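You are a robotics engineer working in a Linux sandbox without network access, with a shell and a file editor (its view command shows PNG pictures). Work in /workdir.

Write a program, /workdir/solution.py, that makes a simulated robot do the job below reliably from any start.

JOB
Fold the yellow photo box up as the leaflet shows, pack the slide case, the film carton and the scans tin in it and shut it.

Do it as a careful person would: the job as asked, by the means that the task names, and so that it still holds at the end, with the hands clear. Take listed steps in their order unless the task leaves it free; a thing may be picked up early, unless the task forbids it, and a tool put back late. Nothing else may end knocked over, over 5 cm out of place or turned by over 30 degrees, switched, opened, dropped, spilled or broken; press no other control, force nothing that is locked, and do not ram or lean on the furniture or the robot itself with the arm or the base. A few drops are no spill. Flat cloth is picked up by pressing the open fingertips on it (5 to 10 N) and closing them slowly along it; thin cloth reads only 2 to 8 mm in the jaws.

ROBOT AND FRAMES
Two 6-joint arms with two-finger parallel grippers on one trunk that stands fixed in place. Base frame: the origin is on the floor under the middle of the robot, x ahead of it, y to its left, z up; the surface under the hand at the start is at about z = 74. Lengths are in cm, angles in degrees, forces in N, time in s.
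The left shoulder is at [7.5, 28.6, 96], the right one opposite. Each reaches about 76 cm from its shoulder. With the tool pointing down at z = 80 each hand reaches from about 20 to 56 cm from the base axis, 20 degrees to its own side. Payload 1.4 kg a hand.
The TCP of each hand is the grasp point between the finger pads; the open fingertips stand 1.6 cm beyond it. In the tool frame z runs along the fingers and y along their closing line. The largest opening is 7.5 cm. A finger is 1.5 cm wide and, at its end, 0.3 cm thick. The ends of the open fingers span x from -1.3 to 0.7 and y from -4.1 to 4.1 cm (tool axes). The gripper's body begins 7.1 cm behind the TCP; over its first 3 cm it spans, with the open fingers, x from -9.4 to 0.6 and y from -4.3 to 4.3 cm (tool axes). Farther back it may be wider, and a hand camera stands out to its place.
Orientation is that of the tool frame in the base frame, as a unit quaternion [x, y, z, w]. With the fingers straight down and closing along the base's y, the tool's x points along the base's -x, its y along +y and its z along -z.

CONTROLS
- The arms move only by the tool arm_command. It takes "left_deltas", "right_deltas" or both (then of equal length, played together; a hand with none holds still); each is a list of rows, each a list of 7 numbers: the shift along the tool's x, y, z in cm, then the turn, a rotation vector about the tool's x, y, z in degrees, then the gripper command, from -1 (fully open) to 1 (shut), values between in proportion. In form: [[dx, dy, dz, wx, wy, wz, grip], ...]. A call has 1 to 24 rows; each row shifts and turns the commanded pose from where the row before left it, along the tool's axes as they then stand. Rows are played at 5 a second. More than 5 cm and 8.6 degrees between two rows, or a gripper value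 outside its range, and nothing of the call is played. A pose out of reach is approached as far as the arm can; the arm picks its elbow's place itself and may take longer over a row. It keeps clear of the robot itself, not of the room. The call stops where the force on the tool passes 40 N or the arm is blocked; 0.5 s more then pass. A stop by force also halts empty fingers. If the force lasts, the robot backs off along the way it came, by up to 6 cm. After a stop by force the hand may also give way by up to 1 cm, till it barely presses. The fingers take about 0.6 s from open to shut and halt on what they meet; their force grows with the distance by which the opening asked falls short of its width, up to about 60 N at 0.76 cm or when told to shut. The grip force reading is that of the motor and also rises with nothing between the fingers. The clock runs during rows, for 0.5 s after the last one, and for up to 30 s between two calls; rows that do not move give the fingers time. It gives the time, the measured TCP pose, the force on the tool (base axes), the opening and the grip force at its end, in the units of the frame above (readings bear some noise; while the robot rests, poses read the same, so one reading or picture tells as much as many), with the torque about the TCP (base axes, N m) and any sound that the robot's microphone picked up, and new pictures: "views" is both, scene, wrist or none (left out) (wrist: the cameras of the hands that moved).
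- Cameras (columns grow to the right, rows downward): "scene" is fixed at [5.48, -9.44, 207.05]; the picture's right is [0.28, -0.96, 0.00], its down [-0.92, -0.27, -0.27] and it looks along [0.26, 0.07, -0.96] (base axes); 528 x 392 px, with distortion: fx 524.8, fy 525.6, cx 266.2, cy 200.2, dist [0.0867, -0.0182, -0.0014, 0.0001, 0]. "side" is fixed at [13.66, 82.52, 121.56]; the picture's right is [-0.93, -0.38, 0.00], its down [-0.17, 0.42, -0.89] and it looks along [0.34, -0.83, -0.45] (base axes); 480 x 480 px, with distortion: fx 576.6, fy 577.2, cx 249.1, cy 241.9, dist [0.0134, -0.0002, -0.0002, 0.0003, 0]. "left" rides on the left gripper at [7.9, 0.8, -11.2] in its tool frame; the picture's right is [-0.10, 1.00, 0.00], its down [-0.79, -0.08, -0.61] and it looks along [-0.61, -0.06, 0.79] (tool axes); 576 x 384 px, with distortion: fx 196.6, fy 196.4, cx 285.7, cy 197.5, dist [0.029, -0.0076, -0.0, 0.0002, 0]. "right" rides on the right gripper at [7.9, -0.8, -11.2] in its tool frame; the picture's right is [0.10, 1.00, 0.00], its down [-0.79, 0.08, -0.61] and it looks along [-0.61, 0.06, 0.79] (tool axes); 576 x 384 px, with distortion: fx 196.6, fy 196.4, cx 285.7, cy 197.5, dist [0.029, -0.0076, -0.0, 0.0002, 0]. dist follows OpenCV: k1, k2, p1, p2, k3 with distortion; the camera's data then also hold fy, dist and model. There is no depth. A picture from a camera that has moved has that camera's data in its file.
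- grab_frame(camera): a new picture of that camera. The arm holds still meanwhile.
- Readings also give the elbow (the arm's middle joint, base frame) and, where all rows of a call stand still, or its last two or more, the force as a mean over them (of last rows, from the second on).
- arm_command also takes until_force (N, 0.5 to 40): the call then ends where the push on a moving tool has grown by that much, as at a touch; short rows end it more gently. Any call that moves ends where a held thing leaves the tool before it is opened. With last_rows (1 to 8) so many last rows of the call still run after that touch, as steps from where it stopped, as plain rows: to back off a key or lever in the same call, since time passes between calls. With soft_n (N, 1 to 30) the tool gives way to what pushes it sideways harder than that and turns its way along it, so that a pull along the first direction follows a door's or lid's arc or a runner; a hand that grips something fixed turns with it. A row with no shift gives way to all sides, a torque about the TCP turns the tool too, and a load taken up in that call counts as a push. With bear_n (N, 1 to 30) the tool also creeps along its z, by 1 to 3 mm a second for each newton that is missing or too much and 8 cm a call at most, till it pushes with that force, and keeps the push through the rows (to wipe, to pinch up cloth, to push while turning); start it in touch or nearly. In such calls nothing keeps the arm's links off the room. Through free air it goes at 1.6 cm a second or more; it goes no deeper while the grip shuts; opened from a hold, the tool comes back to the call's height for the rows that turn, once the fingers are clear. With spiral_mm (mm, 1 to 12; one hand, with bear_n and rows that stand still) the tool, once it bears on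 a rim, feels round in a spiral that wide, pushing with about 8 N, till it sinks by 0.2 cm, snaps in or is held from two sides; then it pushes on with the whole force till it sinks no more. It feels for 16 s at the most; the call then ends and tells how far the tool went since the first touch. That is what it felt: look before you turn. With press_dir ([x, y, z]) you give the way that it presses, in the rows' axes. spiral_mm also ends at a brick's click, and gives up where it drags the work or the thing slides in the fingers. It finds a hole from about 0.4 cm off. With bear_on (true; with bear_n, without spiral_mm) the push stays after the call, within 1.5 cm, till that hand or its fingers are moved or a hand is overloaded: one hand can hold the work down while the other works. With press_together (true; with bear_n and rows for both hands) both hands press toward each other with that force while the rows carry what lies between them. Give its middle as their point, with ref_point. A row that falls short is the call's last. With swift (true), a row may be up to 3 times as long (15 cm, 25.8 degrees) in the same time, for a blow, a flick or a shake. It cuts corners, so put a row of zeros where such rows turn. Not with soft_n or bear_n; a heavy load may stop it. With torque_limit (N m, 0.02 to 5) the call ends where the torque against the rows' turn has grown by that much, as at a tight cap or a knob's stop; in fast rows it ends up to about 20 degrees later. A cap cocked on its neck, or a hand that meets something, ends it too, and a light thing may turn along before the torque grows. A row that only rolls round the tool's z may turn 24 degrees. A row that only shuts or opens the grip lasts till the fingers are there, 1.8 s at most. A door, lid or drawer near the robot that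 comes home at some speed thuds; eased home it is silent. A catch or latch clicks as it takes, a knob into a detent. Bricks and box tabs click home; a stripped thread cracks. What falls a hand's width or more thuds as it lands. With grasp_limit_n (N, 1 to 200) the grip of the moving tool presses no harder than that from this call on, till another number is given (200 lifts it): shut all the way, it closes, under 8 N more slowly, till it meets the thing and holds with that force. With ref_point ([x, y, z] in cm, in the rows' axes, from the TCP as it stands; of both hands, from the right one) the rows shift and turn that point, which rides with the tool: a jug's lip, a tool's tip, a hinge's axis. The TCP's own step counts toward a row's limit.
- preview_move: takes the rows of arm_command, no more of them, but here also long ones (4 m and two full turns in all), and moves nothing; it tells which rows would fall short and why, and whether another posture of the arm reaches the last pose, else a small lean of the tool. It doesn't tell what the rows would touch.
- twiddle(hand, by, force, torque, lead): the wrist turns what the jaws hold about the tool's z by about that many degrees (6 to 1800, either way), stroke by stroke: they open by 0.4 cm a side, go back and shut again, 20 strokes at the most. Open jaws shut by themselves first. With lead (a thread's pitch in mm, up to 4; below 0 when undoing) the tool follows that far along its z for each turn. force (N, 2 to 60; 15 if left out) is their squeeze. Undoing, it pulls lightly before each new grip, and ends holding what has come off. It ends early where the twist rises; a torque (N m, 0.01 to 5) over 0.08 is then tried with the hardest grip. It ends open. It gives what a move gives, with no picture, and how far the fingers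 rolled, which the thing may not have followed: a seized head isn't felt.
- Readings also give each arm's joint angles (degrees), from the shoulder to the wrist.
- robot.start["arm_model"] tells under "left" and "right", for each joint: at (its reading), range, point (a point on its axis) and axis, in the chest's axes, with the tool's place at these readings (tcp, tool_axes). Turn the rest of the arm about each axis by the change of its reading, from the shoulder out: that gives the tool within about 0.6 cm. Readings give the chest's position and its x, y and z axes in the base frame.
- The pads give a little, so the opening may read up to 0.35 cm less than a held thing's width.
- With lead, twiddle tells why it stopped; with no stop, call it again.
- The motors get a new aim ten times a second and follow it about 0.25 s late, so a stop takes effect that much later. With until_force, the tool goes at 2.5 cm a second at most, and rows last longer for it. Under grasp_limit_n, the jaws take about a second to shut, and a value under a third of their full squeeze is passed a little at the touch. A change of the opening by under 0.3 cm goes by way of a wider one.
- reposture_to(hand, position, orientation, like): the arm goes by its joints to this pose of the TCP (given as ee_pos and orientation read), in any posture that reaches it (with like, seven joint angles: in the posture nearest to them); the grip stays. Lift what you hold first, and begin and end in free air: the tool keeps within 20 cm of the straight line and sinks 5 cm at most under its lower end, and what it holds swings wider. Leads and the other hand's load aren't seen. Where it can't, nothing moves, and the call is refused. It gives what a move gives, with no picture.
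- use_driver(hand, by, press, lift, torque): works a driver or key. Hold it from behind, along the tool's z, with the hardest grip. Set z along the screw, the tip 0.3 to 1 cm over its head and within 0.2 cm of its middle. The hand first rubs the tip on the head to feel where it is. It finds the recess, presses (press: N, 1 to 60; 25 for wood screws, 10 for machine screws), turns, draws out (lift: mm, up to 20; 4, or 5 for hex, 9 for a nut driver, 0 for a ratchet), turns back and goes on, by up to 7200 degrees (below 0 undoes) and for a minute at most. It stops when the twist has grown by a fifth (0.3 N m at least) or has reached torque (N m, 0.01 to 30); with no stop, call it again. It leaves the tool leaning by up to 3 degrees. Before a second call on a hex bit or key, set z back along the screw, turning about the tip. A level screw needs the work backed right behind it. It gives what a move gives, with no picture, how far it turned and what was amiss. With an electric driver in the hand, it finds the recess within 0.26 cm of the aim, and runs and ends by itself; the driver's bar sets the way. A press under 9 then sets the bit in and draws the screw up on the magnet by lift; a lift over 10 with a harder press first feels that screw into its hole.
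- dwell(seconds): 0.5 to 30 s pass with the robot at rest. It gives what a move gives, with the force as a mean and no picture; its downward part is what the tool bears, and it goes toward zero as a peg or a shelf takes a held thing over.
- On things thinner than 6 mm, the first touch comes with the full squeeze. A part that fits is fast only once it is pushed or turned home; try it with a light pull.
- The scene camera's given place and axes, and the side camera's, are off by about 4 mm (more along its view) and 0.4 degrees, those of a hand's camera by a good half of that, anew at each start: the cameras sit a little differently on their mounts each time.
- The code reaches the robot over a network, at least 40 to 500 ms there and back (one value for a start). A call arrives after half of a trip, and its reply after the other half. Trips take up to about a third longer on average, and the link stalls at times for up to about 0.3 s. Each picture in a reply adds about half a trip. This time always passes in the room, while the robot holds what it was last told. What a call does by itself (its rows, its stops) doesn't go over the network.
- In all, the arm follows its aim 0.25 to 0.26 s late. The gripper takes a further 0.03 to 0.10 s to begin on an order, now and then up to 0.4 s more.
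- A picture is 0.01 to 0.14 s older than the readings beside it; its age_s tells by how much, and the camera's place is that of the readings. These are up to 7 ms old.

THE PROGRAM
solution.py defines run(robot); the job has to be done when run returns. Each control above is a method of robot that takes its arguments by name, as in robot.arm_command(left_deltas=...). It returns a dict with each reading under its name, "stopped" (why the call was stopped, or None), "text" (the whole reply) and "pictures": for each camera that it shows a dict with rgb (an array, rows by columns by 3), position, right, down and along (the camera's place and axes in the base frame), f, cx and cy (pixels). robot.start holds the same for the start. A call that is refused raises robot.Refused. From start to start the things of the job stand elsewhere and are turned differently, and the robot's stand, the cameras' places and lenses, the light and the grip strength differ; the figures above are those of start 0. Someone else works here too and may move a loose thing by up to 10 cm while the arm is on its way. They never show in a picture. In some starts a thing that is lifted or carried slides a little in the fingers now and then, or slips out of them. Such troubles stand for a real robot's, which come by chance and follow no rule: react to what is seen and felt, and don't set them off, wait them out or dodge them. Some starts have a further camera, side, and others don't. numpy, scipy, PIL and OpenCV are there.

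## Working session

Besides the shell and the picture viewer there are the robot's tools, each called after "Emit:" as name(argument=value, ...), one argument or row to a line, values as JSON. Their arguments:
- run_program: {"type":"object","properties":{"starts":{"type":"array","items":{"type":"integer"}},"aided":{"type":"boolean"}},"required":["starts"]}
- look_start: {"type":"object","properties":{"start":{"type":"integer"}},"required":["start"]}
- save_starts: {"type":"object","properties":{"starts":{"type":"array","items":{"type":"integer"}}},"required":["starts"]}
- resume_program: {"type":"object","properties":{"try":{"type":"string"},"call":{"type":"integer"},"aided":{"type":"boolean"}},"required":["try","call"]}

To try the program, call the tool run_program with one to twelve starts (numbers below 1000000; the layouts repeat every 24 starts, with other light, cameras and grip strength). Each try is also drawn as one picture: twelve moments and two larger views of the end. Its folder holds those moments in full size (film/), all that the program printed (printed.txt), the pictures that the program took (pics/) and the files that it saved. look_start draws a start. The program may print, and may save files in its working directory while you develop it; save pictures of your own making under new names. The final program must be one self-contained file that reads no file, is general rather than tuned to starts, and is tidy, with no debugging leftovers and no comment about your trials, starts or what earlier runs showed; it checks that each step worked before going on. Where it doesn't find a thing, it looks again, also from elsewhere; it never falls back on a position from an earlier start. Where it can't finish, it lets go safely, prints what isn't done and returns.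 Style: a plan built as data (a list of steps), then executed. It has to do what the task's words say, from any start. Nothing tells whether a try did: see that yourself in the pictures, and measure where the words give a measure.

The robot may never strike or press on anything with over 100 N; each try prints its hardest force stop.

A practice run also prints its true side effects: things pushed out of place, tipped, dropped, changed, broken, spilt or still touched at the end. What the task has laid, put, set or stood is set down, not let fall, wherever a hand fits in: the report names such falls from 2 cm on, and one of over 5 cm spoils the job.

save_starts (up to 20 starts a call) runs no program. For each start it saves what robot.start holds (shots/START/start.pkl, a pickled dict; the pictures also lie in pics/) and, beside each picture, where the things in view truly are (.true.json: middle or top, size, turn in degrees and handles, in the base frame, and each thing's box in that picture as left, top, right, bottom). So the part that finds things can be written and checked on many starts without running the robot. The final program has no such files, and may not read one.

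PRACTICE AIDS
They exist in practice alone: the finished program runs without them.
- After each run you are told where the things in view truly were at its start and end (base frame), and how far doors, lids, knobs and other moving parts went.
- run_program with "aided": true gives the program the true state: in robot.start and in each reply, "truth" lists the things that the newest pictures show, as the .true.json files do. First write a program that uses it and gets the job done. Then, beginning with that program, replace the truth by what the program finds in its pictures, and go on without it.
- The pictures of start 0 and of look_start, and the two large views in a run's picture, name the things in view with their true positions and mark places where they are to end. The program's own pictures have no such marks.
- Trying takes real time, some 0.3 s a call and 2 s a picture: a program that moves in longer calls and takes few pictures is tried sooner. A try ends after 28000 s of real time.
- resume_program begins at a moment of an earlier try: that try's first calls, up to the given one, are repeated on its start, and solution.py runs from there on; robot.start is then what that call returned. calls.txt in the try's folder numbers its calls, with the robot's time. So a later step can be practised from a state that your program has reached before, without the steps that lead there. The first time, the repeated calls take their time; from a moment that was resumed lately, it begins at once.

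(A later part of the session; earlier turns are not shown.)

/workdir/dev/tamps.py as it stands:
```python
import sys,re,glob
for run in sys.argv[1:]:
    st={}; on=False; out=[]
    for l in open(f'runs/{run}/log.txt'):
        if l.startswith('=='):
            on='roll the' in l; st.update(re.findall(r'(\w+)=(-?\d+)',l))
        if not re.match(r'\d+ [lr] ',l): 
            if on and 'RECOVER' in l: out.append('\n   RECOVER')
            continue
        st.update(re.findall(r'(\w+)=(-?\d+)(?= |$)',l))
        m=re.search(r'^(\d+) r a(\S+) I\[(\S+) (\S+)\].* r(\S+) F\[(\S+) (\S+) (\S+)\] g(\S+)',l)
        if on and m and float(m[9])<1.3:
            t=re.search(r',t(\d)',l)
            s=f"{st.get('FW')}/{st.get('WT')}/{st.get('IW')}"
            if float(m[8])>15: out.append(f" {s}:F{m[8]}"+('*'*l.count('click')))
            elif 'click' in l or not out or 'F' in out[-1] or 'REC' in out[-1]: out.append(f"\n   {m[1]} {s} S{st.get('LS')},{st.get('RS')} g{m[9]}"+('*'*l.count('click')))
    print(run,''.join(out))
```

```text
truly, at the start (base frame, cm): yellow photo box middle [47.6, 1.8, 74.1], turned 12.0 degrees; slide case middle [53.4, -30.3, 75.1], turned 19.0 degrees; yellow photo box inside top [47.5, 1.9, 74.3], turned 12.0 degrees; film carton middle [63.5, -15.6, 75.9], turned 60.0 degrees; scans tin middle [39.5, -24.8, 74.9], turned 152.0 degrees; yellow photo box left back ear middle [34.4, 9.4, 74.1], turned to 0.0 degrees (shut 90.0, open 0.0); yellow photo box left side middle [36.5, -0.6, 74.1], turned to -0.0 degrees (shut 90.0, open 0.0); yellow photo box left lid wing middle [33.3, 19.6, 74.1], turned to 0.0 degrees (shut 90.0, open 0.0); yellow photo box left front ear middle [38.6, -10.6, 74.1], turned to -0.0 degrees (shut 90.0, open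 0.0); yellow photo box back wall middle [45.4, 11.9, 74.1], turned to -0.0 degrees (shut 90.0, open 0.0); yellow photo box inner wall middle [51.0, -14.1, 74.1], turned to -0.0 degrees (shut 90.0, open 0.0); yellow photo box lid middle [43.4, 21.4, 74.1], turned to 0.0 degrees (shut 90.0, open 0.0); yellow photo box wall top middle [50.3, -11.3, 74.1], turned to -0.0 degrees (shut 90.0, open 0.0); yellow photo box front wall middle [49.7, -8.3, 74.1], turned to -0.0 degrees (shut 90.0, open 0.0); yellow photo box lid flap middle [41.4, 30.6, 74.1], turned to 0.0 degrees (shut 90.0, open 0.0); yellow photo box right back ear middle [56.5, 14.1, 74.1], turned to 0.0 degrees (shut 90.0, open 0.0)
truly, at the end (base frame, cm): yellow photo box middle [43.4, 2.3, 74.1], turned -10.0 degrees; slide case middle [40.0, 2.6, 75.4], turned 81.0 degrees; yellow photo box inside top [43.4, 2.5, 74.3], turned -10.0 degrees; film carton middle [47.5, 5.9, 76.2], turned -13.0 degrees; scans tin middle [46.0, -0.7, 75.2], turned 114.0 degrees; yellow photo box left back ear middle [38.9, 10.2, 76.8], turned to 95.4 degrees (shut 90.0, open 0.0); yellow photo box back wall middle [44.7, 9.9, 76.8], turned to 88.4 degrees (shut 90.0, open 0.0); yellow photo box left lid wing middle [35.4, 4.1, 77.1], turned to 91.2 degrees (shut 90.0, open 0.0); yellow photo box left side middle [34.9, 3.8, 76.8], turned to 89.9 degrees (shut 90.0, open 0.0)
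truly, parts that move: yellow photo box left back ear turns from 90 (shut) to 0 (open) degrees: 0 at the start, -7.3 to 172 on the way, 95.4 at the end; yellow photo box left side turns from 90 (shut) to 0 (open) degrees: -0 at the start, -0 to 138.2 on the way, 89.9 at the end; yellow photo box left lid wing turns from 90 (shut) to 0 (open) degrees: 0 at the start, 0 to 156.6 on the way, 91.2 at the end; yellow photo box left front ear turns from 90 (shut) to 0 (open) degrees: -0 at the start, -7.3 to 170.6 on the way, 89.6 at the end; yellow photo box back wall turns from 90 (shut) to 0 (open) degrees: -0 at the start, -1.4 to 90.7 on the way, 88.4 at the end; yellow photo box inner wall turns from 90 (shut) to 0 (open) degrees: -0 at the start, -0.1 to 124.4 on the way, 100.8 at the end; yellow photo box lid turns from 90 (shut) to 0 (open) degrees: 0 at the start, -1.1 to 94.2 on the way, 94.2 at the end; yellow photo box wall top turns from 90 (shut) to 0 (open) degrees: -0 at the start, -2.2 to 79.6 on the way, 78.2 at the end
The box is folded, packed and shut.

start 69: the program ran to its end; ended at 914 s after 492 calls; force stops 0; side effects: none; picture: runs/052_start69/film.png
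truly, at the start (base frame, cm): yellow photo box middle [35.6, 9.2, 74.1], turned 19.0 degrees; slide case middle [28.1, -32.3, 75.1], turned -27.0 degrees; yellow photo box inside top [35.5, 9.4, 74.3], turned 19.0 degrees; film carton middle [49.0, -25.3, 75.9], turned -38.0 degrees; scans tin middle [33.6, -20.2, 74.9], turned 90.0 degrees; yellow photo box left side middle [24.9, 5.6, 74.1], turned to -0.0 degrees (shut 90.0, open 0.0); yellow photo box left front ear middle [28.2, -4.1, 74.1], turned to -0.0 degrees (shut 90.0, open 0.0); yellow photo box front wall middle [38.9, -0.5, 74.1], turned to -0.0 degrees (shut 90.0, open 0.0); yellow photo box wall top middle [39.9, -3.3, 74.1], turned to -0.0 degrees (shut 90.0, open 0.0); yellow photo box left back ear middle [21.6, 15.3, 74.1], turned to 0.0 degrees (shut 90.0, open 0.0); yellow photo box inner wall middle [40.9, -6.1, 74.1], turned to -0.0 degrees (shut 90.0, open 0.0); yellow photo box back wall middle [32.2, 19.0, 74.1], turned to -0.0 degrees (shut 90.0, open 0.0); yellow photo box right side middle [46.3, 12.9, 74.1], turned to -0.0 degrees (shut 90.0, open 0.0); yellow photo box right front ear middle [49.6, 3.2, 74.1], turned to -0.0 degrees (shut 90.0, open 0.0); yellow photo box left lid wing middle [19.3, 25.3, 74.1], turned to 0.0 degrees (shut 90.0, open 0.0); yellow photo box right back ear middle [43.0, 22.6, 74.1], turned to 0.0 degrees (shut 90.0, open 0.0)
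truly, at the end (base frame, cm): yellow photo box middle [35.6, 8.2, 74.1], turned 4.0 degrees; slide case middle [32.2, 7.9, 75.4], turned 95.0 degrees; yellow photo box inside top [35.5, 8.3, 74.3], turned 4.0 degrees; film carton middle [38.6, 11.7, 76.2], turned 4.0 degrees; scans tin middle [39.2, 5.9, 75.2], turned 125.0 degrees; yellow photo box left back ear middle [29.3, 15.1, 76.8], turned to 90.4 degrees (shut 90.0, open 0.0); yellow photo box back wall middle [35.0, 15.9, 76.8], turned to 87.8 degrees (shut 90.0, open 0.0); yellow photo box right back ear middle [40.8, 15.9, 76.8], turned to 90.2 degrees (shut 90.0, open 0.0); yellow photo box lid middle [35.5, 8.9, 79.1], turned to 94.8 degrees (shut 90.0, open 0.0); yellow photo box left lid wing middle [27.4, 8.1, 77.1], turned to 91.9 degrees (shut 90.0, open 0.0); yellow photo box left side middle [26.9, 7.6, 76.8], turned to 89.8 degrees (shut 90.0, open 0.0); yellow photo box right lid wing middle [43.8, 9.2, 77.1], turned to 88.1 degrees (shut 90.0, open 0.0); yellow photo box right side middle [44.2, 8.8, 76.8], turned to 89.7 degrees (shut 90.0, open 0.0)
truly, parts that move: yellow photo box left side turns from 90 (shut) to 0 (open) degrees: -0 at the start, -0 to 141.1 on the way, 89.8 at the end; yellow photo box left front ear turns from 90 (shut) to 0 (open) degrees: -0 at the start, -13.4 to 172 on the way, 89.6 at the end; yellow photo box front wall turns from 90 (shut) to 0 (open) degrees: -0 at the start, -0.3 to 90.6 on the way, 89.5 at the end; yellow photo box wall top turns from 90 (shut) to 0 (open) degrees: -0 at the start, -1.2 to 83.2 on the way, 81.7 at the end; yellow photo box left back ear turns from 90 (shut) to 0 (open) degrees: 0 at the start, -13.4 to 172 on the way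, 90.4 at the end; yellow photo box inner wall turns from 90 (shut) to 0 (open) degrees: -0 at the start, -0.1 to 110.6 on the way, 97.4 at the end; yellow photo box back wall turns from 90 (shut) to 0 (open) degrees: -0 at the start, -1.7 to 90.8 on the way, 87.8 at the end; yellow photo box right side turns from 90 (shut) to 0 (open) degrees: -0 at the start, -0 to 146.7 on the way, 89.7 at the end
The box is folded, packed and shut.

start 70: the program ran to its end; ended at 98 s after 74 calls; force stops 0; side effects: none; picture: runs/052_start70/film.png
truly, at the start (base frame, cm): yellow photo box middle [26.2, 20.7, 74.1], turned 33.0 degrees; slide case middle [50.1, 24.0, 75.1], turned -63.0 degrees; yellow photo box inside top [26.2, 20.8, 74.3], turned 33.0 degrees; film carton middle [57.9, -2.0, 75.9], turned 86.0 degrees; scans tin middle [35.5, -7.1, 74.9], turned 84.0 degrees; yellow photo box right side middle [35.7, 26.8, 74.1], turned to -0.0 degrees (shut 90.0, open 0.0); yellow photo box left front ear middle [22.3, 5.9, 74.1], turned to -0.0 degrees (shut 90.0, open 0.0); yellow photo box right back ear middle [30.2, 35.4, 74.1], turned to 0.0 degrees (shut 90.0, open 0.0); yellow photo box right front ear middle [41.3, 18.2, 74.1], turned to -0.0 degrees (shut 90.0, open 0.0); yellow photo box inner wall middle [35.1, 7.0, 74.1], turned to -0.0 degrees (shut 90.0, open 0.0); yellow photo box wall top middle [33.5, 9.5, 74.1], turned to -0.0 degrees (shut 90.0, open 0.0); yellow photo box front wall middle [31.9, 12.0, 74.1], turned to -0.0 degrees (shut 90.0, open 0.0); leaflet middle [38.5, 52.1, 87.3], turned -48.0 degrees; yellow photo box back wall middle [20.6, 29.3, 74.1], turned to -0.0 degrees (shut 90.0, open 0.0); yellow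 photo box left side middle [16.7, 14.5, 74.1], turned to -0.0 degrees (shut 90.0, open 0.0); yellow photo box right lid wing middle [23.7, 43.4, 74.1], turned to 0.0 degrees (shut 90.0, open 0.0)
truly, at the end (base frame, cm): yellow photo box middle [26.2, 20.7, 74.1], turned 33.0 degrees; slide case middle [53.3, 18.8, 75.1], turned -61.0 degrees; yellow photo box inside top [26.2, 20.8, 74.3], turned 33.0 degrees; film carton middle [57.9, -2.0, 75.9], turned 86.0 degrees; scans tin middle [35.5, -7.1, 74.9], turned 84.0 degrees; leaflet middle [38.5, 52.1, 87.3], turned -48.0 degrees; yellow photo box right lid wing middle [23.7, 43.4, 74.1], turned to 0.0 degrees (shut 90.0, open 0.0); yellow photo box right back ear middle [30.2, 35.4, 74.1], turned to 0.0 degrees (shut 90.0, open 0.0); yellow photo box lid middle [15.3, 37.6, 74.1], turned to 0.0 degrees (shut 90.0, open 0.0); yellow photo box back wall middle [20.6, 29.3, 74.1], turned to -0.0 degrees (shut 90.0, open 0.0); yellow photo box lid flap middle [10.2, 45.4, 74.1], turned to 0.0 degrees (shut 90.0, open 0.0); yellow photo box right side middle [35.7, 26.8, 74.1], turned to -0.0 degrees (shut 90.0, open 0.0); yellow photo box left lid wing middle [6.5, 32.3, 74.1], turned to 0.0 degrees (shut 90.0, open 0.0); yellow photo box left back ear middle [11.2, 23.1, 74.1], turned to 0.0 degrees (shut 90.0, open 0.0); yellow photo box right front ear middle [41.3, 18.2, 74.1], turned to -0.0 degrees (shut 90.0, open 0.0); yellow photo box left side middle [16.7, 14.5, 74.1], turned to -0.0 degrees (shut 90.0, open 0.0)
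truly, parts that move: yellow photo box right side turns from 90 (shut) to 0 (open) degrees: -0 at the start, -0 to -0 on the way, -0 at the end; yellow photo box left front ear turns from 90 (shut) to 0 (open) degrees: -0 at the start, -0 to -0 on the way, -0 at the end; yellow photo box right back ear turns from 90 (shut) to 0 (open) degrees: 0 at the start, 0 to 0 on the way, 0 at the end; yellow photo box right front ear turns from 90 (shut) to 0 (open) degrees: -0 at the start, -0 to -0 on the way, -0 at the end; yellow photo box inner wall turns from 90 (shut) to 0 (open) degrees: -0 at the start, -0 to -0 on the way, -0 at the end; yellow photo box wall top turns from 90 (shut) to 0 (open) degrees: -0 at the start, -0 to -0 on the way, -0 at the end; yellow photo box front wall turns from 90 (shut) to 0 (open) degrees: -0 at the start, -0 to -0 on the way, -0 at the end; yellow photo box back wall turns from 90 (shut) to 0 (open) degrees: -0 at the start, -0 to -0 on the way, -0 at the end
Stopped: the slide case is not alone in the jaws. Not done: fold the right side up; fold the left side up; lift the edge of the inner wall; turn the left back ear in; turn the right back ear in; turn the left front ear in; turn the right front ear in; fold the front wall up; set the left side upright; set the right side upright; roll the inner wall over the ears; fold the left wing up; fold the right wing up; fold the flap up; fold the back wall up; pack the slide case; pack the film carton; pack the scans tin; shut the lid
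```

```bash
cd /workdir; cut -c1-170 runs/052_start70/log.txt | head -60; for r in runs/052_*; do echo $r $(grep -h "RECOVER\|CRASH" $r/log.txt | cut -c10-80); done; python3 dev/tamps.py $(ls runs | grep ^052) | cut -c1-220
```

```text
6 look scene moved [-1.2 -0.4 3.5] err [0.4 -0.6 -0.2] 213 B=26.2,20.7,33 sl=50.1,24.0,75.1,-63 fi=57.9,-2.0,75.9,86 sc=35.5,-7.1,74.9,84
* things sl[50.3 23.8 -66.1]e[0.2 -0.2 -3.1] fi[58.3 -2.5 -91.4]e[0.4 -0.5 2.6] sc[35.6 -7.6 0.0]e[0.1 -0.5 -84.0]
* box [26.4 20.4 32.7] leaflet [32.0 45.0 41.8] edge [41, 25, 22] 3s
== fold the right side up call 7 t=3
* things sl[50.3 23.8 -66.1]e[0.2 -0.2 -3.1] fi[58.3 -2.5 -91.4]e[0.4 -0.5 2.6] sc[35.6 -7.6 0.0]e[0.1 -0.5 -84.0]
* place [32 18 35] 0s
* aside slide case left [46.0 -8.0 -30.0] 4.8 tilt 24 skew 14
11 l [21.9 -9.9 5.7] F[-1 0 2] g7.5 !head pan, tilt: [23.0, 61.5] sl=53.5,19.3,75.1,-64
* spot sl[53.6 19.4 -64.7]e[0.1 0.1 -0.7] fi[58.3 -2.5 -91.4]e[0.4 -0.5 2.6] sc[35.6 -7.6 0.0]e[0.1 -0.5 -84.0]
* aside slide case left [44.0 -16.0 -60.0] 4.8 tilt 32 skew 14
14 l [22.2 -15.5 5.7] F[-2 3 1] g7.5 !head pan, tilt: [23.0, 61.5] 
* spot sl[53.7 19.2 -64.7]e[0.2 -0.1 -0.7] fi[58.3 -2.5 -91.4]e[0.4 -0.5 2.6] sc[35.6 -7.6 0.0]e[0.1 -0.5 -84.0]
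16 l [22.3 -15.9 3.4] F[1 0 1] g7.5 !head pan, tilt: [23.0, 61.5] 
17 l [22.4 -15.9 0.9] F[0 0 1] g7.5 !head pan, tilt: [23.0, 61.5] 
18 l [22.4 -15.9 0.8] F[0 0 1] g6.0 !head pan, tilt: [23.0, 61.5] sl=53.5,19.2,75.1,-63
19 l [22.4 -15.9 0.7] F[-0 0 1] g7.5 !head pan, tilt: [23.0, 61.5] 
20 l [22.5 -16.1 5.6] F[1 -0 -2] g7.5 !head pan, tilt: [23.0, 61.5] 
* RECOVER ['the slide case is not alone in the jaws']
21 l [22.3 -15.9 5.5] F[-1 0 -2] g7.5 !head pan, tilt: [23.0, 61.5] 
22 l [22.6 -16.1 13.4] F[0 -0 -2] g7.5 !head pan, tilt: [23.0, 61.5] 
25 look scene moved [-0.1 -0.1 0.1] err [0.0 -0.2 -0.1] 212 
* things sl[53.6 19.1 -63.3]e[0.1 -0.1 -0.3] fi[58.1 -2.2 -91.4]e[0.2 -0.2 2.6] sc[35.5 -7.4 0.0]e[-0.0 -0.3 -84.0]
* things sl[53.5 19.1 -63.3]e[0.0 -0.1 -0.3] fi[58.2 -2.3 -91.4]e[0.3 -0.3 2.6] sc[35.5 -7.4 0.0]e[-0.0 -0.3 -84.0]
* place [32 18 35] 0s
* aside slide case left [44.0 -16.0 -30.0] 4.8 tilt 32 skew 14
30 l [22.1 -15.9 5.7] F[-2 1 2] g7.5 !head pan, tilt: [23.0, 61.5] 
* spot sl[53.5 19.3 -63.3]e[0.0 0.1 -0.3] fi[58.2 -2.3 -91.4]e[0.3 -0.3 2.6] sc[35.5 -7.4 0.0]e[-0.0 -0.3 -84.0]
32 l [22.3 -15.9 3.4] F[0 -1 1] g7.5 !head pan, tilt: [23.0, 61.5] 
33 l [22.3 -15.9 0.9] F[-2 1 0] g7.5 !head pan, tilt: [23.0, 61.5] 
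34 l [22.3 -16.1 0.9] F[-1 1 3] g6.0 !head pan, tilt: [23.0, 61.5] sl=53.5,19.1,75.1,-63
35 l [22.4 -16.1 0.9] F[-1 1 -0] g7.5 !head pan, tilt: [23.0, 61.5] 
36 l [22.2 -15.9 5.6] F[-0 0 -1] g7.5 !head pan, tilt: [23.0, 61.5] 
* RECOVER ['the slide case is not alone in the jaws']
37 l [22.1 -15.8 5.6] F[-0 0 -1] g7.5 !head pan, tilt: [23.0, 61.5] 
38 l [22.3 -16.1 13.6] F[-0 0 -1] g7.5 !head pan, tilt: [23.0, 61.5] 
41 look scene moved [-0.0 -0.1 0.1] err [0.1 -0.1 -0.1] 214 
* things sl[53.6 19.1 -63.3]e[0.1 -0.0 -0.3] fi[58.1 -2.2 -91.4]e[0.2 -0.2 2.6] sc[35.5 -7.3 0.0]e[-0.0 -0.2 -84.0]
* things sl[53.6 19.1 -63.3]e[0.1 -0.0 -0.3] fi[58.1 -2.2 -91.4]e[0.2 -0.2 2.6] sc[35.5 -7.3 0.0]e[-0.0 -0.2 -84.0]
* place [32 18 35] 0s
* aside slide case left [44.0 -16.0 -60.0] 4.8 tilt 32 skew 14
46 l [22.0 -16.0 5.8] F[-1 -0 1] g7.5 !head pan, tilt: [23.0, 61.5] 
* spot sl[53.5 19.3 -63.3]e[0.0 0.2 -0.3] fi[58.1 -2.2 -91.4]e[0.2 -0.2 2.6] sc[35.5 -7.3 0.0]e[-0.0 -0.2 -84.0]
48 l [22.2 -15.9 3.3] F[0 1 3] g7.5 !head pan, tilt: [23.0, 61.5] 
49 l [22.3 -15.9 0.7] F[-2 3 1] g7.5 !head pan, tilt: [23.0, 61.5] 
50 l [22.4 -15.9 0.7] F[1 -0 1] g6.0 !head pan, tilt: [23.0, 61.5] sl=53.4,19.0,75.1,-62
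51 l [22.3 -16.0 0.7] F[1 -0 0] g7.5 !head pan, tilt: [23.0, 61.5] 
52 l [22.5 -16.0 5.5] F[-0 -0 -1] g7.5 !head pan, tilt: [23.0, 61.5] 
* RECOVER ['the slide case is not alone in the jaws']
53 l [22.4 -15.8 5.7] F[-2 0 -1] g7.5 !head pan, tilt: [23.0, 61.5] 
54 l [22.4 -16.1 13.6] F[-0 -0 -2] g7.5 !head pan, tilt: [23.0, 61.5] 
57 look scene moved [-0.0 -0.0 0.0] err [0.0 -0.1 -0.1] 212 
* things sl[53.5 19.0 -61.9]e[0.1 -0.0 0.1] fi[58.1 -2.2 -91.4]e[0.2 -0.2 2.6] sc[35.5 -7.3 0.0]e[0.0 -0.2 -84.0]
* things sl[53.5 18.9 -61.9]e[0.1 -0.1 0.1] fi[58.1 -2.2 -91.4]e[0.2 -0.2 2.6] sc[35.5 -7.3 0.0]e[-0.0 -0.2 -84.0]
* place [32 18 35] 0s
* aside slide case left [44.0 -16.0 -30.0] 4.8 tilt 32 skew 14
62 l [21.9 -16.1 5.9] F[0 0 2] g7.5 !head pan, tilt: [23.0, 61.5] 
* spot sl[53.4 19.2 -61.9]e[0.0 0.2 0.1] fi[58.1 -2.2 -91.4]e[0.2 -0.2 2.6] sc[35.5 -7.3 0.0]e[-0.0 -0.2 -84.0]
64 l [22.0 -15.8 3.4] F[-1 -0 2] g7.5 !head pan, tilt: [23.0, 61.5] 
65 l [22.1 -16.0 3.3] F[-2 3 2] g7.5 !head pan, tilt: [23.0, 61.5] 
66 l [22.1 -15.9 0.9] F[0 -0 2] g7.5 !head pan, tilt: [23.0, 61.5] 
runs/052_start48
runs/052_start49
runs/052_start50 ['the slide case slipped out of the jaws']
runs/052_start51 ['the film carton is not alone in the jaws']
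runs/052_start52 ['the lid does not stay shut']
runs/052_start53
runs/052_start56
runs/052_start60
runs/052_start61
runs/052_start63
runs/052_start69 ['the left back ear does not stay in']
runs/052_start70 ['the slide case is not alone in the jaws'] ['the slide case is not alone in the jaws'] ['the slide case is not alone in the jaws']
052_start48 
   234 90/72/108 S88,88 g0.9 90/70/109:F22 90/70/109:F23 90/90/90:F21**
   241 90/90/89 S89,89 g1.1
052_start49 
   229 90/58/122 S88,88 g0.8 90/81/99:F19**
052_start50 
   RECOVER
   328 91/54/124 S87,87 g0.9 90/80/100:F19**
   332 90/80/100 S89,89 g1.0
052_start51 
   247 91/52/124 S87,88 g1.0 90/68/112:F20 90/80/100:F21**
   252 90/81/98 S89,89 g1.1
052_start52 
   283 90/64/116 S88,88 g0.8 90/81/99:F18** 90/81/99:F22
   288 90/82/98 S89,89 g1.1
052_start53 
   233 90/74/107 S88,88 g0.9 90/85/96:F18**
   236 90/86/94 S89,89 g1.1
052_start56 
   295 90/58/121 S88,88 g0.8 90/81/99:F20**
   299 90/81/98 S89,89 g1.1
052_start60 
   253 90/72/108 S88,88 g0.9 90/70/106:F22 90/70/106:F23 90/70/106:F24 90/70/106:F26 90/70/106:F25 90/70/106:F25
   264 90/70/107 S88,88 g1.1 90/82/99:F20**
052_start61 
   255 90/69/109 S88,88 g1.0 90/85/96:F22**
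   259 90/88/91 S89,89 g1.0
052_start63 
   279 91/51/124 S87,87 g1.1 90/80/101:F25**
   287 90/79/100 S89,89 g1.1
052_start69 
   273 90/72/108 S88,88 g0.9 90/70/109:F24 90/70/109:F24 89/71/102:F24 90/70/106:F25
   285 90/70/107 S88,88 g1.1 90/82/98:F22**
   289 90/83/97 S89,89 g0.9
052_start70 
```

View /workdir/runs/052_start70/film.png

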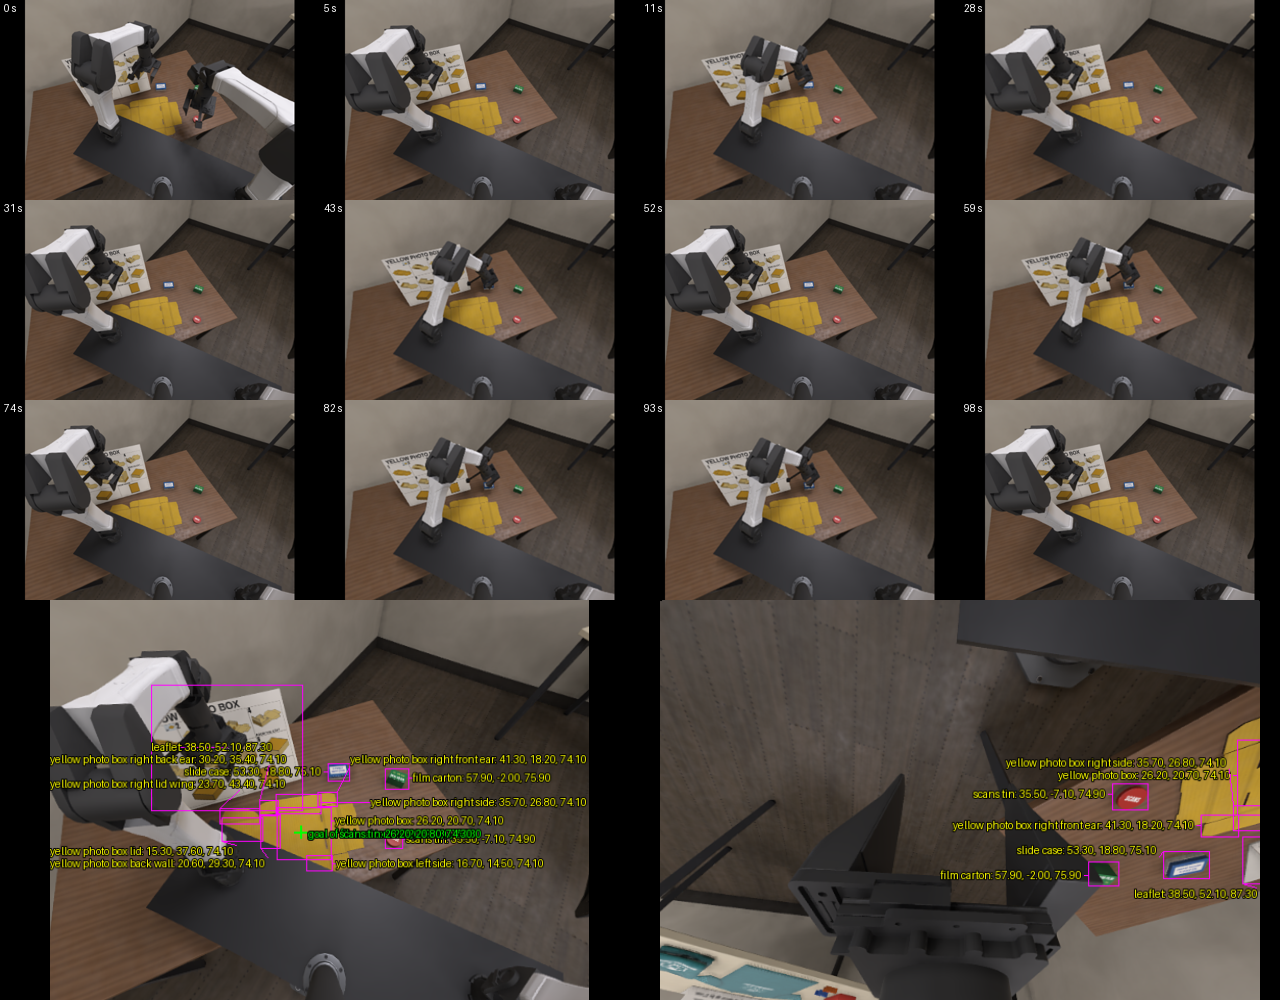

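```bash
cd /workdir && wc -l src/*.py && cat src/g_kmove.py
```

```text
    68 src/a_geom.py
   105 src/b_arm.py
   102 src/c_box.py
   329 src/d_vision.py
   118 src/d_wthings.py
   156 src/e_arms.py
   378 src/f_plan.py
   331 src/g_job.py
   359 src/g_kmove.py
   265 src/g_lfold.py
    61 src/h_run.py
  2272 total
# ---------------------------------------------------------------- moving the box and the things
class Mover(Worker):
    """Slides the box to where the arms can work on it, and picks up and sets down the things."""

    def fits(self, places, angles=None):
        """Whether the card is clear of the leaflet and, where it stands up, of the robot's beam."""
        rim = self.card(angles, parts=['rim'])[::6]
        p, R = frame(places)
        points = p[:, None] + rim @ transposed(R)
        return (self.leaflet_gap(points) > 1.5).all(1) & ((points[..., 0] > 18) | (rim[:, 2] < 2)).all(1)

    def raised_sides(self):
        return [side for side in ('left side', 'right side') if self.angle(side) > 45]

    def serves(self, stroke, place, angles=None, limit=BEARABLE - 2):
        """Whether a stroke can be done well with the box at this place, once the things are out of the way."""
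        return self.supported(stroke, place) and self.consider(stroke, frame(place), self.things, angles)[0] < limit

    def find_place(self, steps):
        """The place for the box that serves the longest run of the coming steps, with room for error.

        All places are rated roughly, then the best ones in full.  A flat blank is only slid a little, for one step.
        """
        here, states, gains, rated = self.belief['box'], [{}], [], []
        costs, going = norm((PLACES - here) / [20, 20, 45]) + 1.5 * norm((PLACES - MIDST) / [8, 6, 12]), self.fits(PLACES)
        if not self.raised_sides():
            steps, costs, going = steps[:1], norm((PLACES - here) / 3), going & (abs(PLACES[:, 2] - here[2]) <= 2.5)
        for k, step in enumerate(steps):
            states.append({**states[-1], **step.leaves})
            cost = np.full(len(PLACES), 25.0)
            going[going] = self.supported(step.stroke, PLACES[going]) & self.fits(PLACES[going], states[-1])
            if going.any():
                cost[going] = np.minimum(step.stroke.rough_costs(PLACES[going]), 25)
            going &= cost < BEARABLE - 2
            steady = uniform_filter(cost.reshape([len(axis) for axis in AXES]), 3, mode='nearest').ravel()
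            gains.append(going * 0.93 ** k * (4 - np.minimum(steady, 12) / 4))
        gains = np.array(gains)
        while gains[0].any():
            i = np.where(gains[0] > 0, costs - gains.sum(0), np.inf).argmin()
            if i in rated:
                return PLACES[i]
            rated.append(i)
            run, passable = 0, self.fits(np.linspace(here, PLACES[i], 6)[2:]).all()
            while (passable and run < len(steps) and gains[run, i]
                   and self.serves(steps[run].stroke, PLACES[i], states[run], BEARABLE - (4.5 if run else 2))):
                run += 1
            if run < len(steps) and gains[run, i]:
                gains[run:, norm((PLACES - PLACES[i]) / [2.5, 3.5, 7]) < 1] = 0
        raise Failed('there is no place for the box where the arms can do that')

    def relocate(self, steps):
        """Clears the things away and slides the box, so that the first of the steps is within reach."""
        self.let_go()
        self.search([thing for thing in self.things if thing.packed is None])
        stroke, here = steps[0].stroke, self.belief['box'].copy()
        stays = self.serves(stroke, here)
        place = here if stays else self.find_place(steps)
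        p, R = frame(np.linspace(here, place, 8))
        swept = p[:, None] + self.card()[::5] @ transposed(R)
        arm = self.consider(stroke, frame(place), self.things)[3].reshape(-1, 3)
        busy = cKDTree(np.vstack([*swept, arm[arm[:, 2] < TABLE + 7]])[:, :2])
        for thing in self.things:
            if thing.packed is None and busy.query(self.body(thing)[:, :2])[0].min() < 3:
                self.set_aside(thing, busy)
        for _ in range(0 if stays else 4):
            self.carry(place)
            off = (self.belief['box'] - place) / [1.5, 1.5, 5 if self.raised_sides() else np.inf]
            if norm(off) < 1 and self.serves(stroke, self.belief['box']):
                break

    def carry(self, place):
        """Takes the box by a raised side wall and slides it toward a place (x, y, yaw), as far as one grip allows."""
        here = self.belief['box'].copy()
        strokes = [carry_stroke(side, self.angle(side)) for side in self.raised_sides()]
        for share, limit in ((1, 5), (0.7, 5), (1, BEARABLE), (0.7, BEARABLE), (0.45, BEARABLE), (0.25, BEARABLE)):
            places = np.linspace(here, here + share * (place - here), 5)
            options = [self.grip_for(stroke, hand, places) for stroke in strokes for hand in HANDS]
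            cost, hand, i, spheres, stroke = min(options, key=lambda option: option[0], default=[np.inf] * 5)
            if cost < limit:
                break
        else:
            p, R = frame(here)
            way = (place - here) * [1, 1, 0]
            return self.drag(p + grid([-5, 0, 5], [-4, 3, 10], CARD) @ R.T, unit(way) * min(norm(way), 10), 'box')
        stroke.hand, stroke.stance = hand, stroke.stances[i]
        self.make_way(OTHER[hand], spheres)
        self.come_over(stroke)
        self.trace(stroke, stroke.ways[1])
        self.arms.grip(hand, 0.0, rows=4, grasp_limit_n=12)
        p, R, _ = stroke.poses(frame(places[1:, None]), stroke.ways[1])
        self.arms.follow(hand, p, R, speed=10, spin=25, rest=1)
        self.belief.expect('box', places[-1], [0.8, 0.8, 3])
        self.trace(stroke, stroke.ways[::-1], rest=1)
        self.look(hand)

    def grip_for(self, stroke, hand, places):
        """The best stance in which the hand can take the box through places: cost, hand, stance, spheres, stroke."""
        p, R, _ = stroke.poses(frame(places[0]), stroke.ways, stroke.stances)
        numbers, costs, _ = postures(hand, p, R, 4.5, stroke.costs, self.room(stroke.touched))
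        p, R, _ = stroke.poses(frame(places), stroke.ways[1], stroke.stances[numbers])
        cost, _, i, spheres, _ = choose(p, R, np.full(len(places), 4.5), costs, self.room([*PANELS, *self.things]), hands=[hand])
        return cost, hand, None if i is None else numbers[i], spheres, stroke

    def drag(self, spots, way, what):
        """Presses the shut fingertips on one of the spots and slides the box or the thing under them along a way."""
        spot, tilt, bearing, twist = grid(np.arange(len(spots)), [0, 20, 35, 48], np.arange(0, 360, 30), np.arange(0, 360, 45)).T
        R = turn(np.c_[cosd(bearing), sind(bearing), 0 * bearing], tilt) @ turn(Z, twist) @ DOWN
        p = (spots[spot.astype(int)] - R @ (TIP * Z))[:, None] + [5 * Z, 0 * Z, way / 2, way]
        R = np.repeat(R[:, None], 4, 1)
        cost, hand, i, spheres, _ = choose(p, R, np.zeros(4), (tilt / 25) ** 2, self.room(PANELS if what == 'box' else [what]))
        if hand is None:
            raise Failed('it cannot be reached')
        p, R = p[i], R[i]
        self.make_way(OTHER[hand], spheres)
        self.go(hand, p[0], R[0])
        self.arms.grip(hand, 0.0, rows=3, grasp_limit_n=25)
        self.arms.settle(hand, p[1] + Z, R[1])
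        self.arms.follow(hand, p[1:], R[1:], pushes=np.outer([0, 3, 3], unit(way)) - 9 * Z, points=p[1:] + R[1:] @ (TIP * Z), speed=4)
        self.arms.follow(hand, p[3] + 6 * Z, R[3], rest=1)
        if what == 'box':
            self.belief.expect('box', self.belief['box'] + way, [2, 2, 8])
            self.look(hand)
        else:
            self.search([what])

    def set_aside(self, thing, busy):
        """Puts a thing on a free spot of the table, away from the busy points and handy for the right hand."""
        spots, radius = grid(np.arange(24, 62, 2.0), np.arange(-50, 50, 2.0), 0), norm(thing.size[:2]) / 2
        for _ in range(4):
            others = [norm((spots - other.place)[:, :2]) for other in self.things if other is not thing and other.packed is None]
            spare = np.array([busy.query(spots[:, :2])[0] - 1.5, -self.table.outside(spots), self.leaflet_gap(spots) - 2.5,
                              np.min(others, 0, initial=99) - 4.5 + 0 * spots[:, 0]]) - radius
            costs = np.maximum(2.5 - spare, 0).sum(0) + np.maximum(8 - spare[0], 0) / 2.5 + norm((spots - thing.place)[:, :2]) / 30
            costs += norm((spots - HANDY) / 16) + np.maximum(norm(spots - [6, -30, 0]) - 44, 0) / 2
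            good = np.flatnonzero((spare > 0).all(0))
            best = good[np.argsort(costs[good])][:120]
            spot, yaw = grid(np.r_[best[:6], best[6::5]], np.arange(0, 360, 30)).T
            if not len(best):
                break
            if self.transfer(thing, spots[spot.astype(int)] + np.outer(yaw, Z), costs[spot.astype(int)]):
                return
            self.drag(thing.at(thing.place, thing.size * Z), self.free_way(thing), thing)
        raise Failed(f'the {thing.name} cannot be moved out of the way')

    def free_way(self, thing):
        """A way along which a thing can be slid to where it lies freer and handier."""
        length, bearing = grid([4, 9], np.arange(0, 360, 20)).T
        ways, (p, R) = length[:, None] * np.c_[cosd(bearing), sind(bearing), 0 * bearing], self.belief.box()
        tree = cKDTree(np.vstack([p + self.card() @ R.T, *[self.body(other) for other in self.things if other is not thing]])[:, :2])
        ends = thing.place + ways
        gaps = tree.query(thing.at(np.linspace(thing.place, ends, 4, axis=1), thing.body[::5])[..., :2])[0].min(-1)
        safe = (gaps.min(1) > min(gaps[0, 0], 2) - 0.5) & (self.table.outside(ends) < -5) & (self.leaflet_gap(ends) > 6)
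        if not safe.any():
            raise Failed(f'the {thing.name} cannot be reached')
        return ways[np.where(safe, np.maximum(5 - gaps[:, -1], 0) + norm((ends - HANDY)[:, :2]) / 4, np.inf).argmin()]

    def plan_transfer(self, thing, targets, costs, floor):
        """The cheapest way to take a thing to one of the targets: hand, grasp, target, carrying height and spheres."""
        gp, gR, skew, grasp_costs = grasps(thing)
        room, best, width = self.room([thing], slack=0.7), (np.inf,) + (None,) * 5, thing.size[1]
        targets = np.c_[targets[:, :2], thing.place[2] + (targets[:, 2] - thing.place[2] + 180) % 360 - 180]
        routes = np.linspace(thing.place, targets, 9, axis=1)
        p, R = frame(thing.place + np.outer(skew, Z))
        pick = p + apply(R, gp), R @ gR
        gaps = room.opening(*pick)
        grasp_costs += np.where(gaps >= np.where(skew, OPEN, width + 1.3), 0.8 * (OPEN - gaps), np.inf)
        for height in (7.3, 12) if floor else (4.8, 7.3, 12):
            clear = np.flatnonzero(room.tree.query(thing.at(routes, thing.body[::23], height))[0].min((1, 2)) > 0.9)
            for hand in HANDS:
                p, R = pick[0][:, None] + np.outer([height, 0], Z), np.repeat(pick[1][:, None], 2, 1)
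                numbers, pick_costs = (part[:26] for part in postures(hand, p, R, width + 1.3, grasp_costs, room)[:2])
                if not len(numbers) * len(clear):
                    continue
                p, R = frame(routes[clear][:, None, [0, 4, 8, 8]])
                p, R = p + apply(R, gp[numbers, None]) + np.outer([height] * 3 + [floor], Z), R @ gR[numbers, None]
                tight = np.array([[room.opening(ends + lift * Z, axes) < width + 0.6 for ends, axes in zip(p[:, :, 3], R[:, :, 3])]
                                  for lift in (0, 0.8)])
                total = costs[clear, None] + pick_costs + np.where(tight[1], np.inf, 2 * tight[0])
                cost, _, i, spheres, _ = choose(p.reshape(-1, 4, 3), R.reshape(-1, 4, 3, 3), np.full(4, width + 1), total.ravel(), room, hands=[hand])
                if cost < best[0]:
                    g = numbers[i % len(numbers)]
                    best = cost, hand, (gp[g], gR[g], skew[g]), routes[clear[i // len(numbers)], -1], height, spheres
            if best[1]:
                break
        return best[1:]

    def transfer(self, thing, targets, costs, floor=0.0):
        """Picks a thing up and sets it down at the best of the targets (x, y, yaw); gives False if none can be reached.

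        If it cannot be set down there after all, it is put back.
        """
        def pose(places, lift):
            p, R = frame(places)
            return p + R @ grasp[0] + lift * Z, R @ grasp[1]

        def land(place, floor):
            self.arms.settle(hand, *pose(place, min(height - 0.7, 5.5)))
            for _ in range(3):
                self.keeps(hand, thing, width)
                above = self.lower(hand, *pose(place, floor))
                if above < 1.3:
                    return place
                self.arms.follow(hand, *pose(place, floor + above + 1))
                place = place + 0.7 * self.way_out(thing, place, above)
                self.arms.settle(hand, *pose(place, floor + above + 1))
            self.arms.follow(hand, *pose(place, height))

        for _ in range(3):
            hand, grasp, target, height, spheres = self.plan_transfer(thing, targets, costs, floor)
            if hand is None:
                return False
            planned, box = thing.place, self.belief['box'].copy()
            self.make_way(OTHER[hand], spheres)
            self.go(hand, *pose(planned + grasp[2] * Z, height))
            self.arms.grip(hand, OPEN, rows=4)
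            self.spot(hand, thing)
            start, lying = thing.place + grasp[2] * Z, CARD * self.in_box(thing.place)
            gap = self.room([thing]).opening(*pose(start, lying))
            if norm((thing.place - planned) / [3, 3, 20]) < 1 and gap > thing.size[1] + 0.8:
                break
        else:
            raise Failed(f'the {thing.name} cannot be taken')
        self.arms.settle(hand, *pose(start, max(thing.size[2] + 0.3, 5.5 * (gap < OPEN))), gap)
        self.arms.follow(hand, *pose(start, lying), speed=4, rest=1)
        self.arms.grip(hand, 0.0, rows=6, grasp_limit_n=22)
        width = self.arms.gap(hand)
        if not -0.35 < width - thing.size[1] < 0.08:
            self.arms.grip(hand, gap, rows=4)
            self.arms.follow(hand, *pose(start, height))
            raise Failed(f'the {thing.name} is not alone in the jaws')
        route, place = np.linspace(start, target, 7), None
        self.arms.follow(hand, *pose(route, height), speed=10, spin=30, rest=1)
        self.keeps(hand, thing, width)
        if not floor:
            place = land(target, floor)
        elif self.stays(hand):
            place = land(self.in_room(self.in_box_frame(target, box)), floor)
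        if place is None:
            self.arms.shunned[hand].append(self.arms.joints(hand))
            self.arms.follow(hand, *pose(route[::-1], height), speed=10, spin=30)
            place = land(start, lying)
        if place is None:
            place = start
            self.lower(hand, *pose(place, lying))
        self.arms.grip(hand, min(width + 1.1, OPEN), rows=4)
        self.arms.follow(hand, *pose(place, height), rest=1)
        thing.place = place
        self.spot(hand, thing)
        return True

    def stays(self, hand):
        """Whether the hand's camera shows the box about where it was."""
        try:
            self.confirm(hand)
        except Failed:
            return False
        return True

    def lower(self, hand, p, R):
        """Goes down toward a pose until what the hand holds bears on something; gives the height that is left."""
        for _ in range(4):
            stopped = self.arms.follow(hand, p - 0.6 * Z, R, speed=2.5, rest=1, until_force=7.0)
            above = (self.arms.pose(hand)[0] - p)[2]
            if above < 0.5 or not stopped:
                break
            self.arms.shift(hand, -0.5 * Z, speed=2)
            self.arms.wait(0.5)
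            if above - (self.arms.pose(hand)[0] - p)[2] < 0.2:
                break
        return (self.arms.pose(hand)[0] - p)[2]

    def way_out(self, thing, place, above):
        """Which way a thing has to go that has come to rest so far above the floor."""
        outline = Outline(thing.at(place, thing.corners))
        others = [self.body(other) for other in self.things if other is not thing and other.size[2] > above - 0.8]
        p, R = self.belief.box()
        card = self.card()
        points = np.vstack([*others, p + card[card[:, 2] > 1] @ R.T])
        return unit((place - points[outline.outside(points).argmin()]) * [1, 1, 0])

    def keeps(self, hand, thing, width):
        if self.arms.gap(hand) < width - 0.7:
            raise Failed(f'the {thing.name} slipped out of the jaws')

    def in_box_frame(self, place, box=None):
        box = self.belief['box'] if box is None else box
        return (place - box) @ turn(Z, box[2])

    def in_room(self, places):
        return self.belief['box'] + places @ self.belief.box()[1].T

    def in_box(self, place):
        return (abs(self.in_box_frame(place)[:2]) < [8.65, 7.65]).all()

    def spot(self, hand, thing):
        """Takes a close look at a thing through the camera of the hand that is over it."""
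        view = self.view(hand)
        self.belief.fit(view)
        view.eye, view.axes = self.belief.camera(view)
        height, width = view.clear.shape
        rays = view.rays(grid(np.arange(1, height, 3), np.arange(1, width, 3))[:, ::-1]) @ view.axes.T
        eye = self.belief.camera_in_box(view)[0]
        depth = card_depth(panel_poses(self.belief.angles()), eye, rays @ self.belief.box()[1])
        hidden = np.isfinite(depth) & (eye[2] + np.nan_to_num(depth, posinf=0) * rays[:, 2] > thing.size[2] + 0.4)
        hidden = cv2.resize(hidden.reshape(len(range(1, height, 3)), -1).astype(np.float32), (width, height))
        for other in self.things:
            if other is not thing and other.packed is not None:
                pixels = view.project(view.local(self.body(other)))
                if np.isfinite(pixels).all():
                    cv2.fillConvexPoly(hidden, cv2.convexHull(pixels.astype(np.int32)), 1.0)
        place, merit = thing.fit(Colours(view, self.things), thing.place, 3, CARD * self.in_box(thing.place), hidden)
        if merit < 0.3:
            raise Failed(f'the {thing.name} is not where it was')
        thing.place = place

    def slots(self, thing):
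        """Free places for a thing in the box frame and their costs; the slots may be mirrored either way."""
        places, packed = grid(np.arange(-5, 5.05, 0.1), np.arange(-4, 4.6, 0.1), thing.slot[2]), [t for t in self.things if t.packed is not None]

        def misplaced(thing, places, mirror):
            return norm((places - thing.slot * mirror - [0, 0.3, 0])[..., :2]) ** 2

        mirrors = grid([-1, 1], [-1, 1], 1)
        misfits = np.array([sum(misplaced(other, other.packed, mirror) for other in packed) for mirror in mirrors])
        costs = np.min([3 * misplaced(thing, places, mirror) + 1 - mirror[1] for mirror in mirrors[misfits < misfits.min() + 6]], 0)
        beyond = (abs(thing.at(places, thing.corners)[..., :2] - [0, 0.3]) - [6.7, 5.4]).max((1, 2))
        costs += np.where((beyond < 0.8) & (costs < 8), 12 * np.maximum(beyond, 0) ** 2, np.inf)
        for other in packed:
            theirs = other.at(other.packed, other.corners)
            apart = np.maximum(Outline(theirs).beyond(thing.at(places, thing.corners)),
                               Outline(thing.corners).beyond((theirs - places[:, None] * [1, 1, 0]) @ turn(Z, places[:, 2])))
            costs += np.where(apart > 0.3, 12 * np.maximum(1.4 - apart, 0) ** 2, np.inf)
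        picked = []
        for i in np.argsort(costs)[:np.isfinite(costs).sum()]:
            if len(picked) < 24 and all(norm((places[i] - places[j]) / [1, 1, 45]) > 0.55 for j in picked):
                picked.append(i)
        if not picked:
            raise Failed(f'there is no room in the box for the {thing.name}')
        which, yaw = grid(picked, np.arange(0, 360, 30 if thing.round else 180)).T
        return places[which.astype(int)] + np.outer(yaw, Z), costs[which.astype(int)]

    def pack(self, thing):
        """Sets a thing down on the floor of the box, by way of a handier spot on the table if need be."""
        self.let_go()
        self.watch(self.view('scene'))
        for _ in range(5):
            self.within_reach(pack_stroke(), self.things)
            places, costs = self.slots(thing)
            moved = self.transfer(thing, self.in_room(places), costs, CARD)
            reach = abs(thing.at(self.in_box_frame(thing.place), thing.corners)[:, :2] - [0, 0.3])
            if (reach < ([7.4, 6.3] if moved else [8.1, 6.8])).all():
                thing.packed = self.in_box_frame(thing.place)
                return
            if not moved:
                p, R = self.belief.box()
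                self.set_aside(thing, cKDTree((p + self.card()[::5] @ R.T)[:, :2]))
        raise Failed(f'the {thing.name} does not lie well in the box')
```

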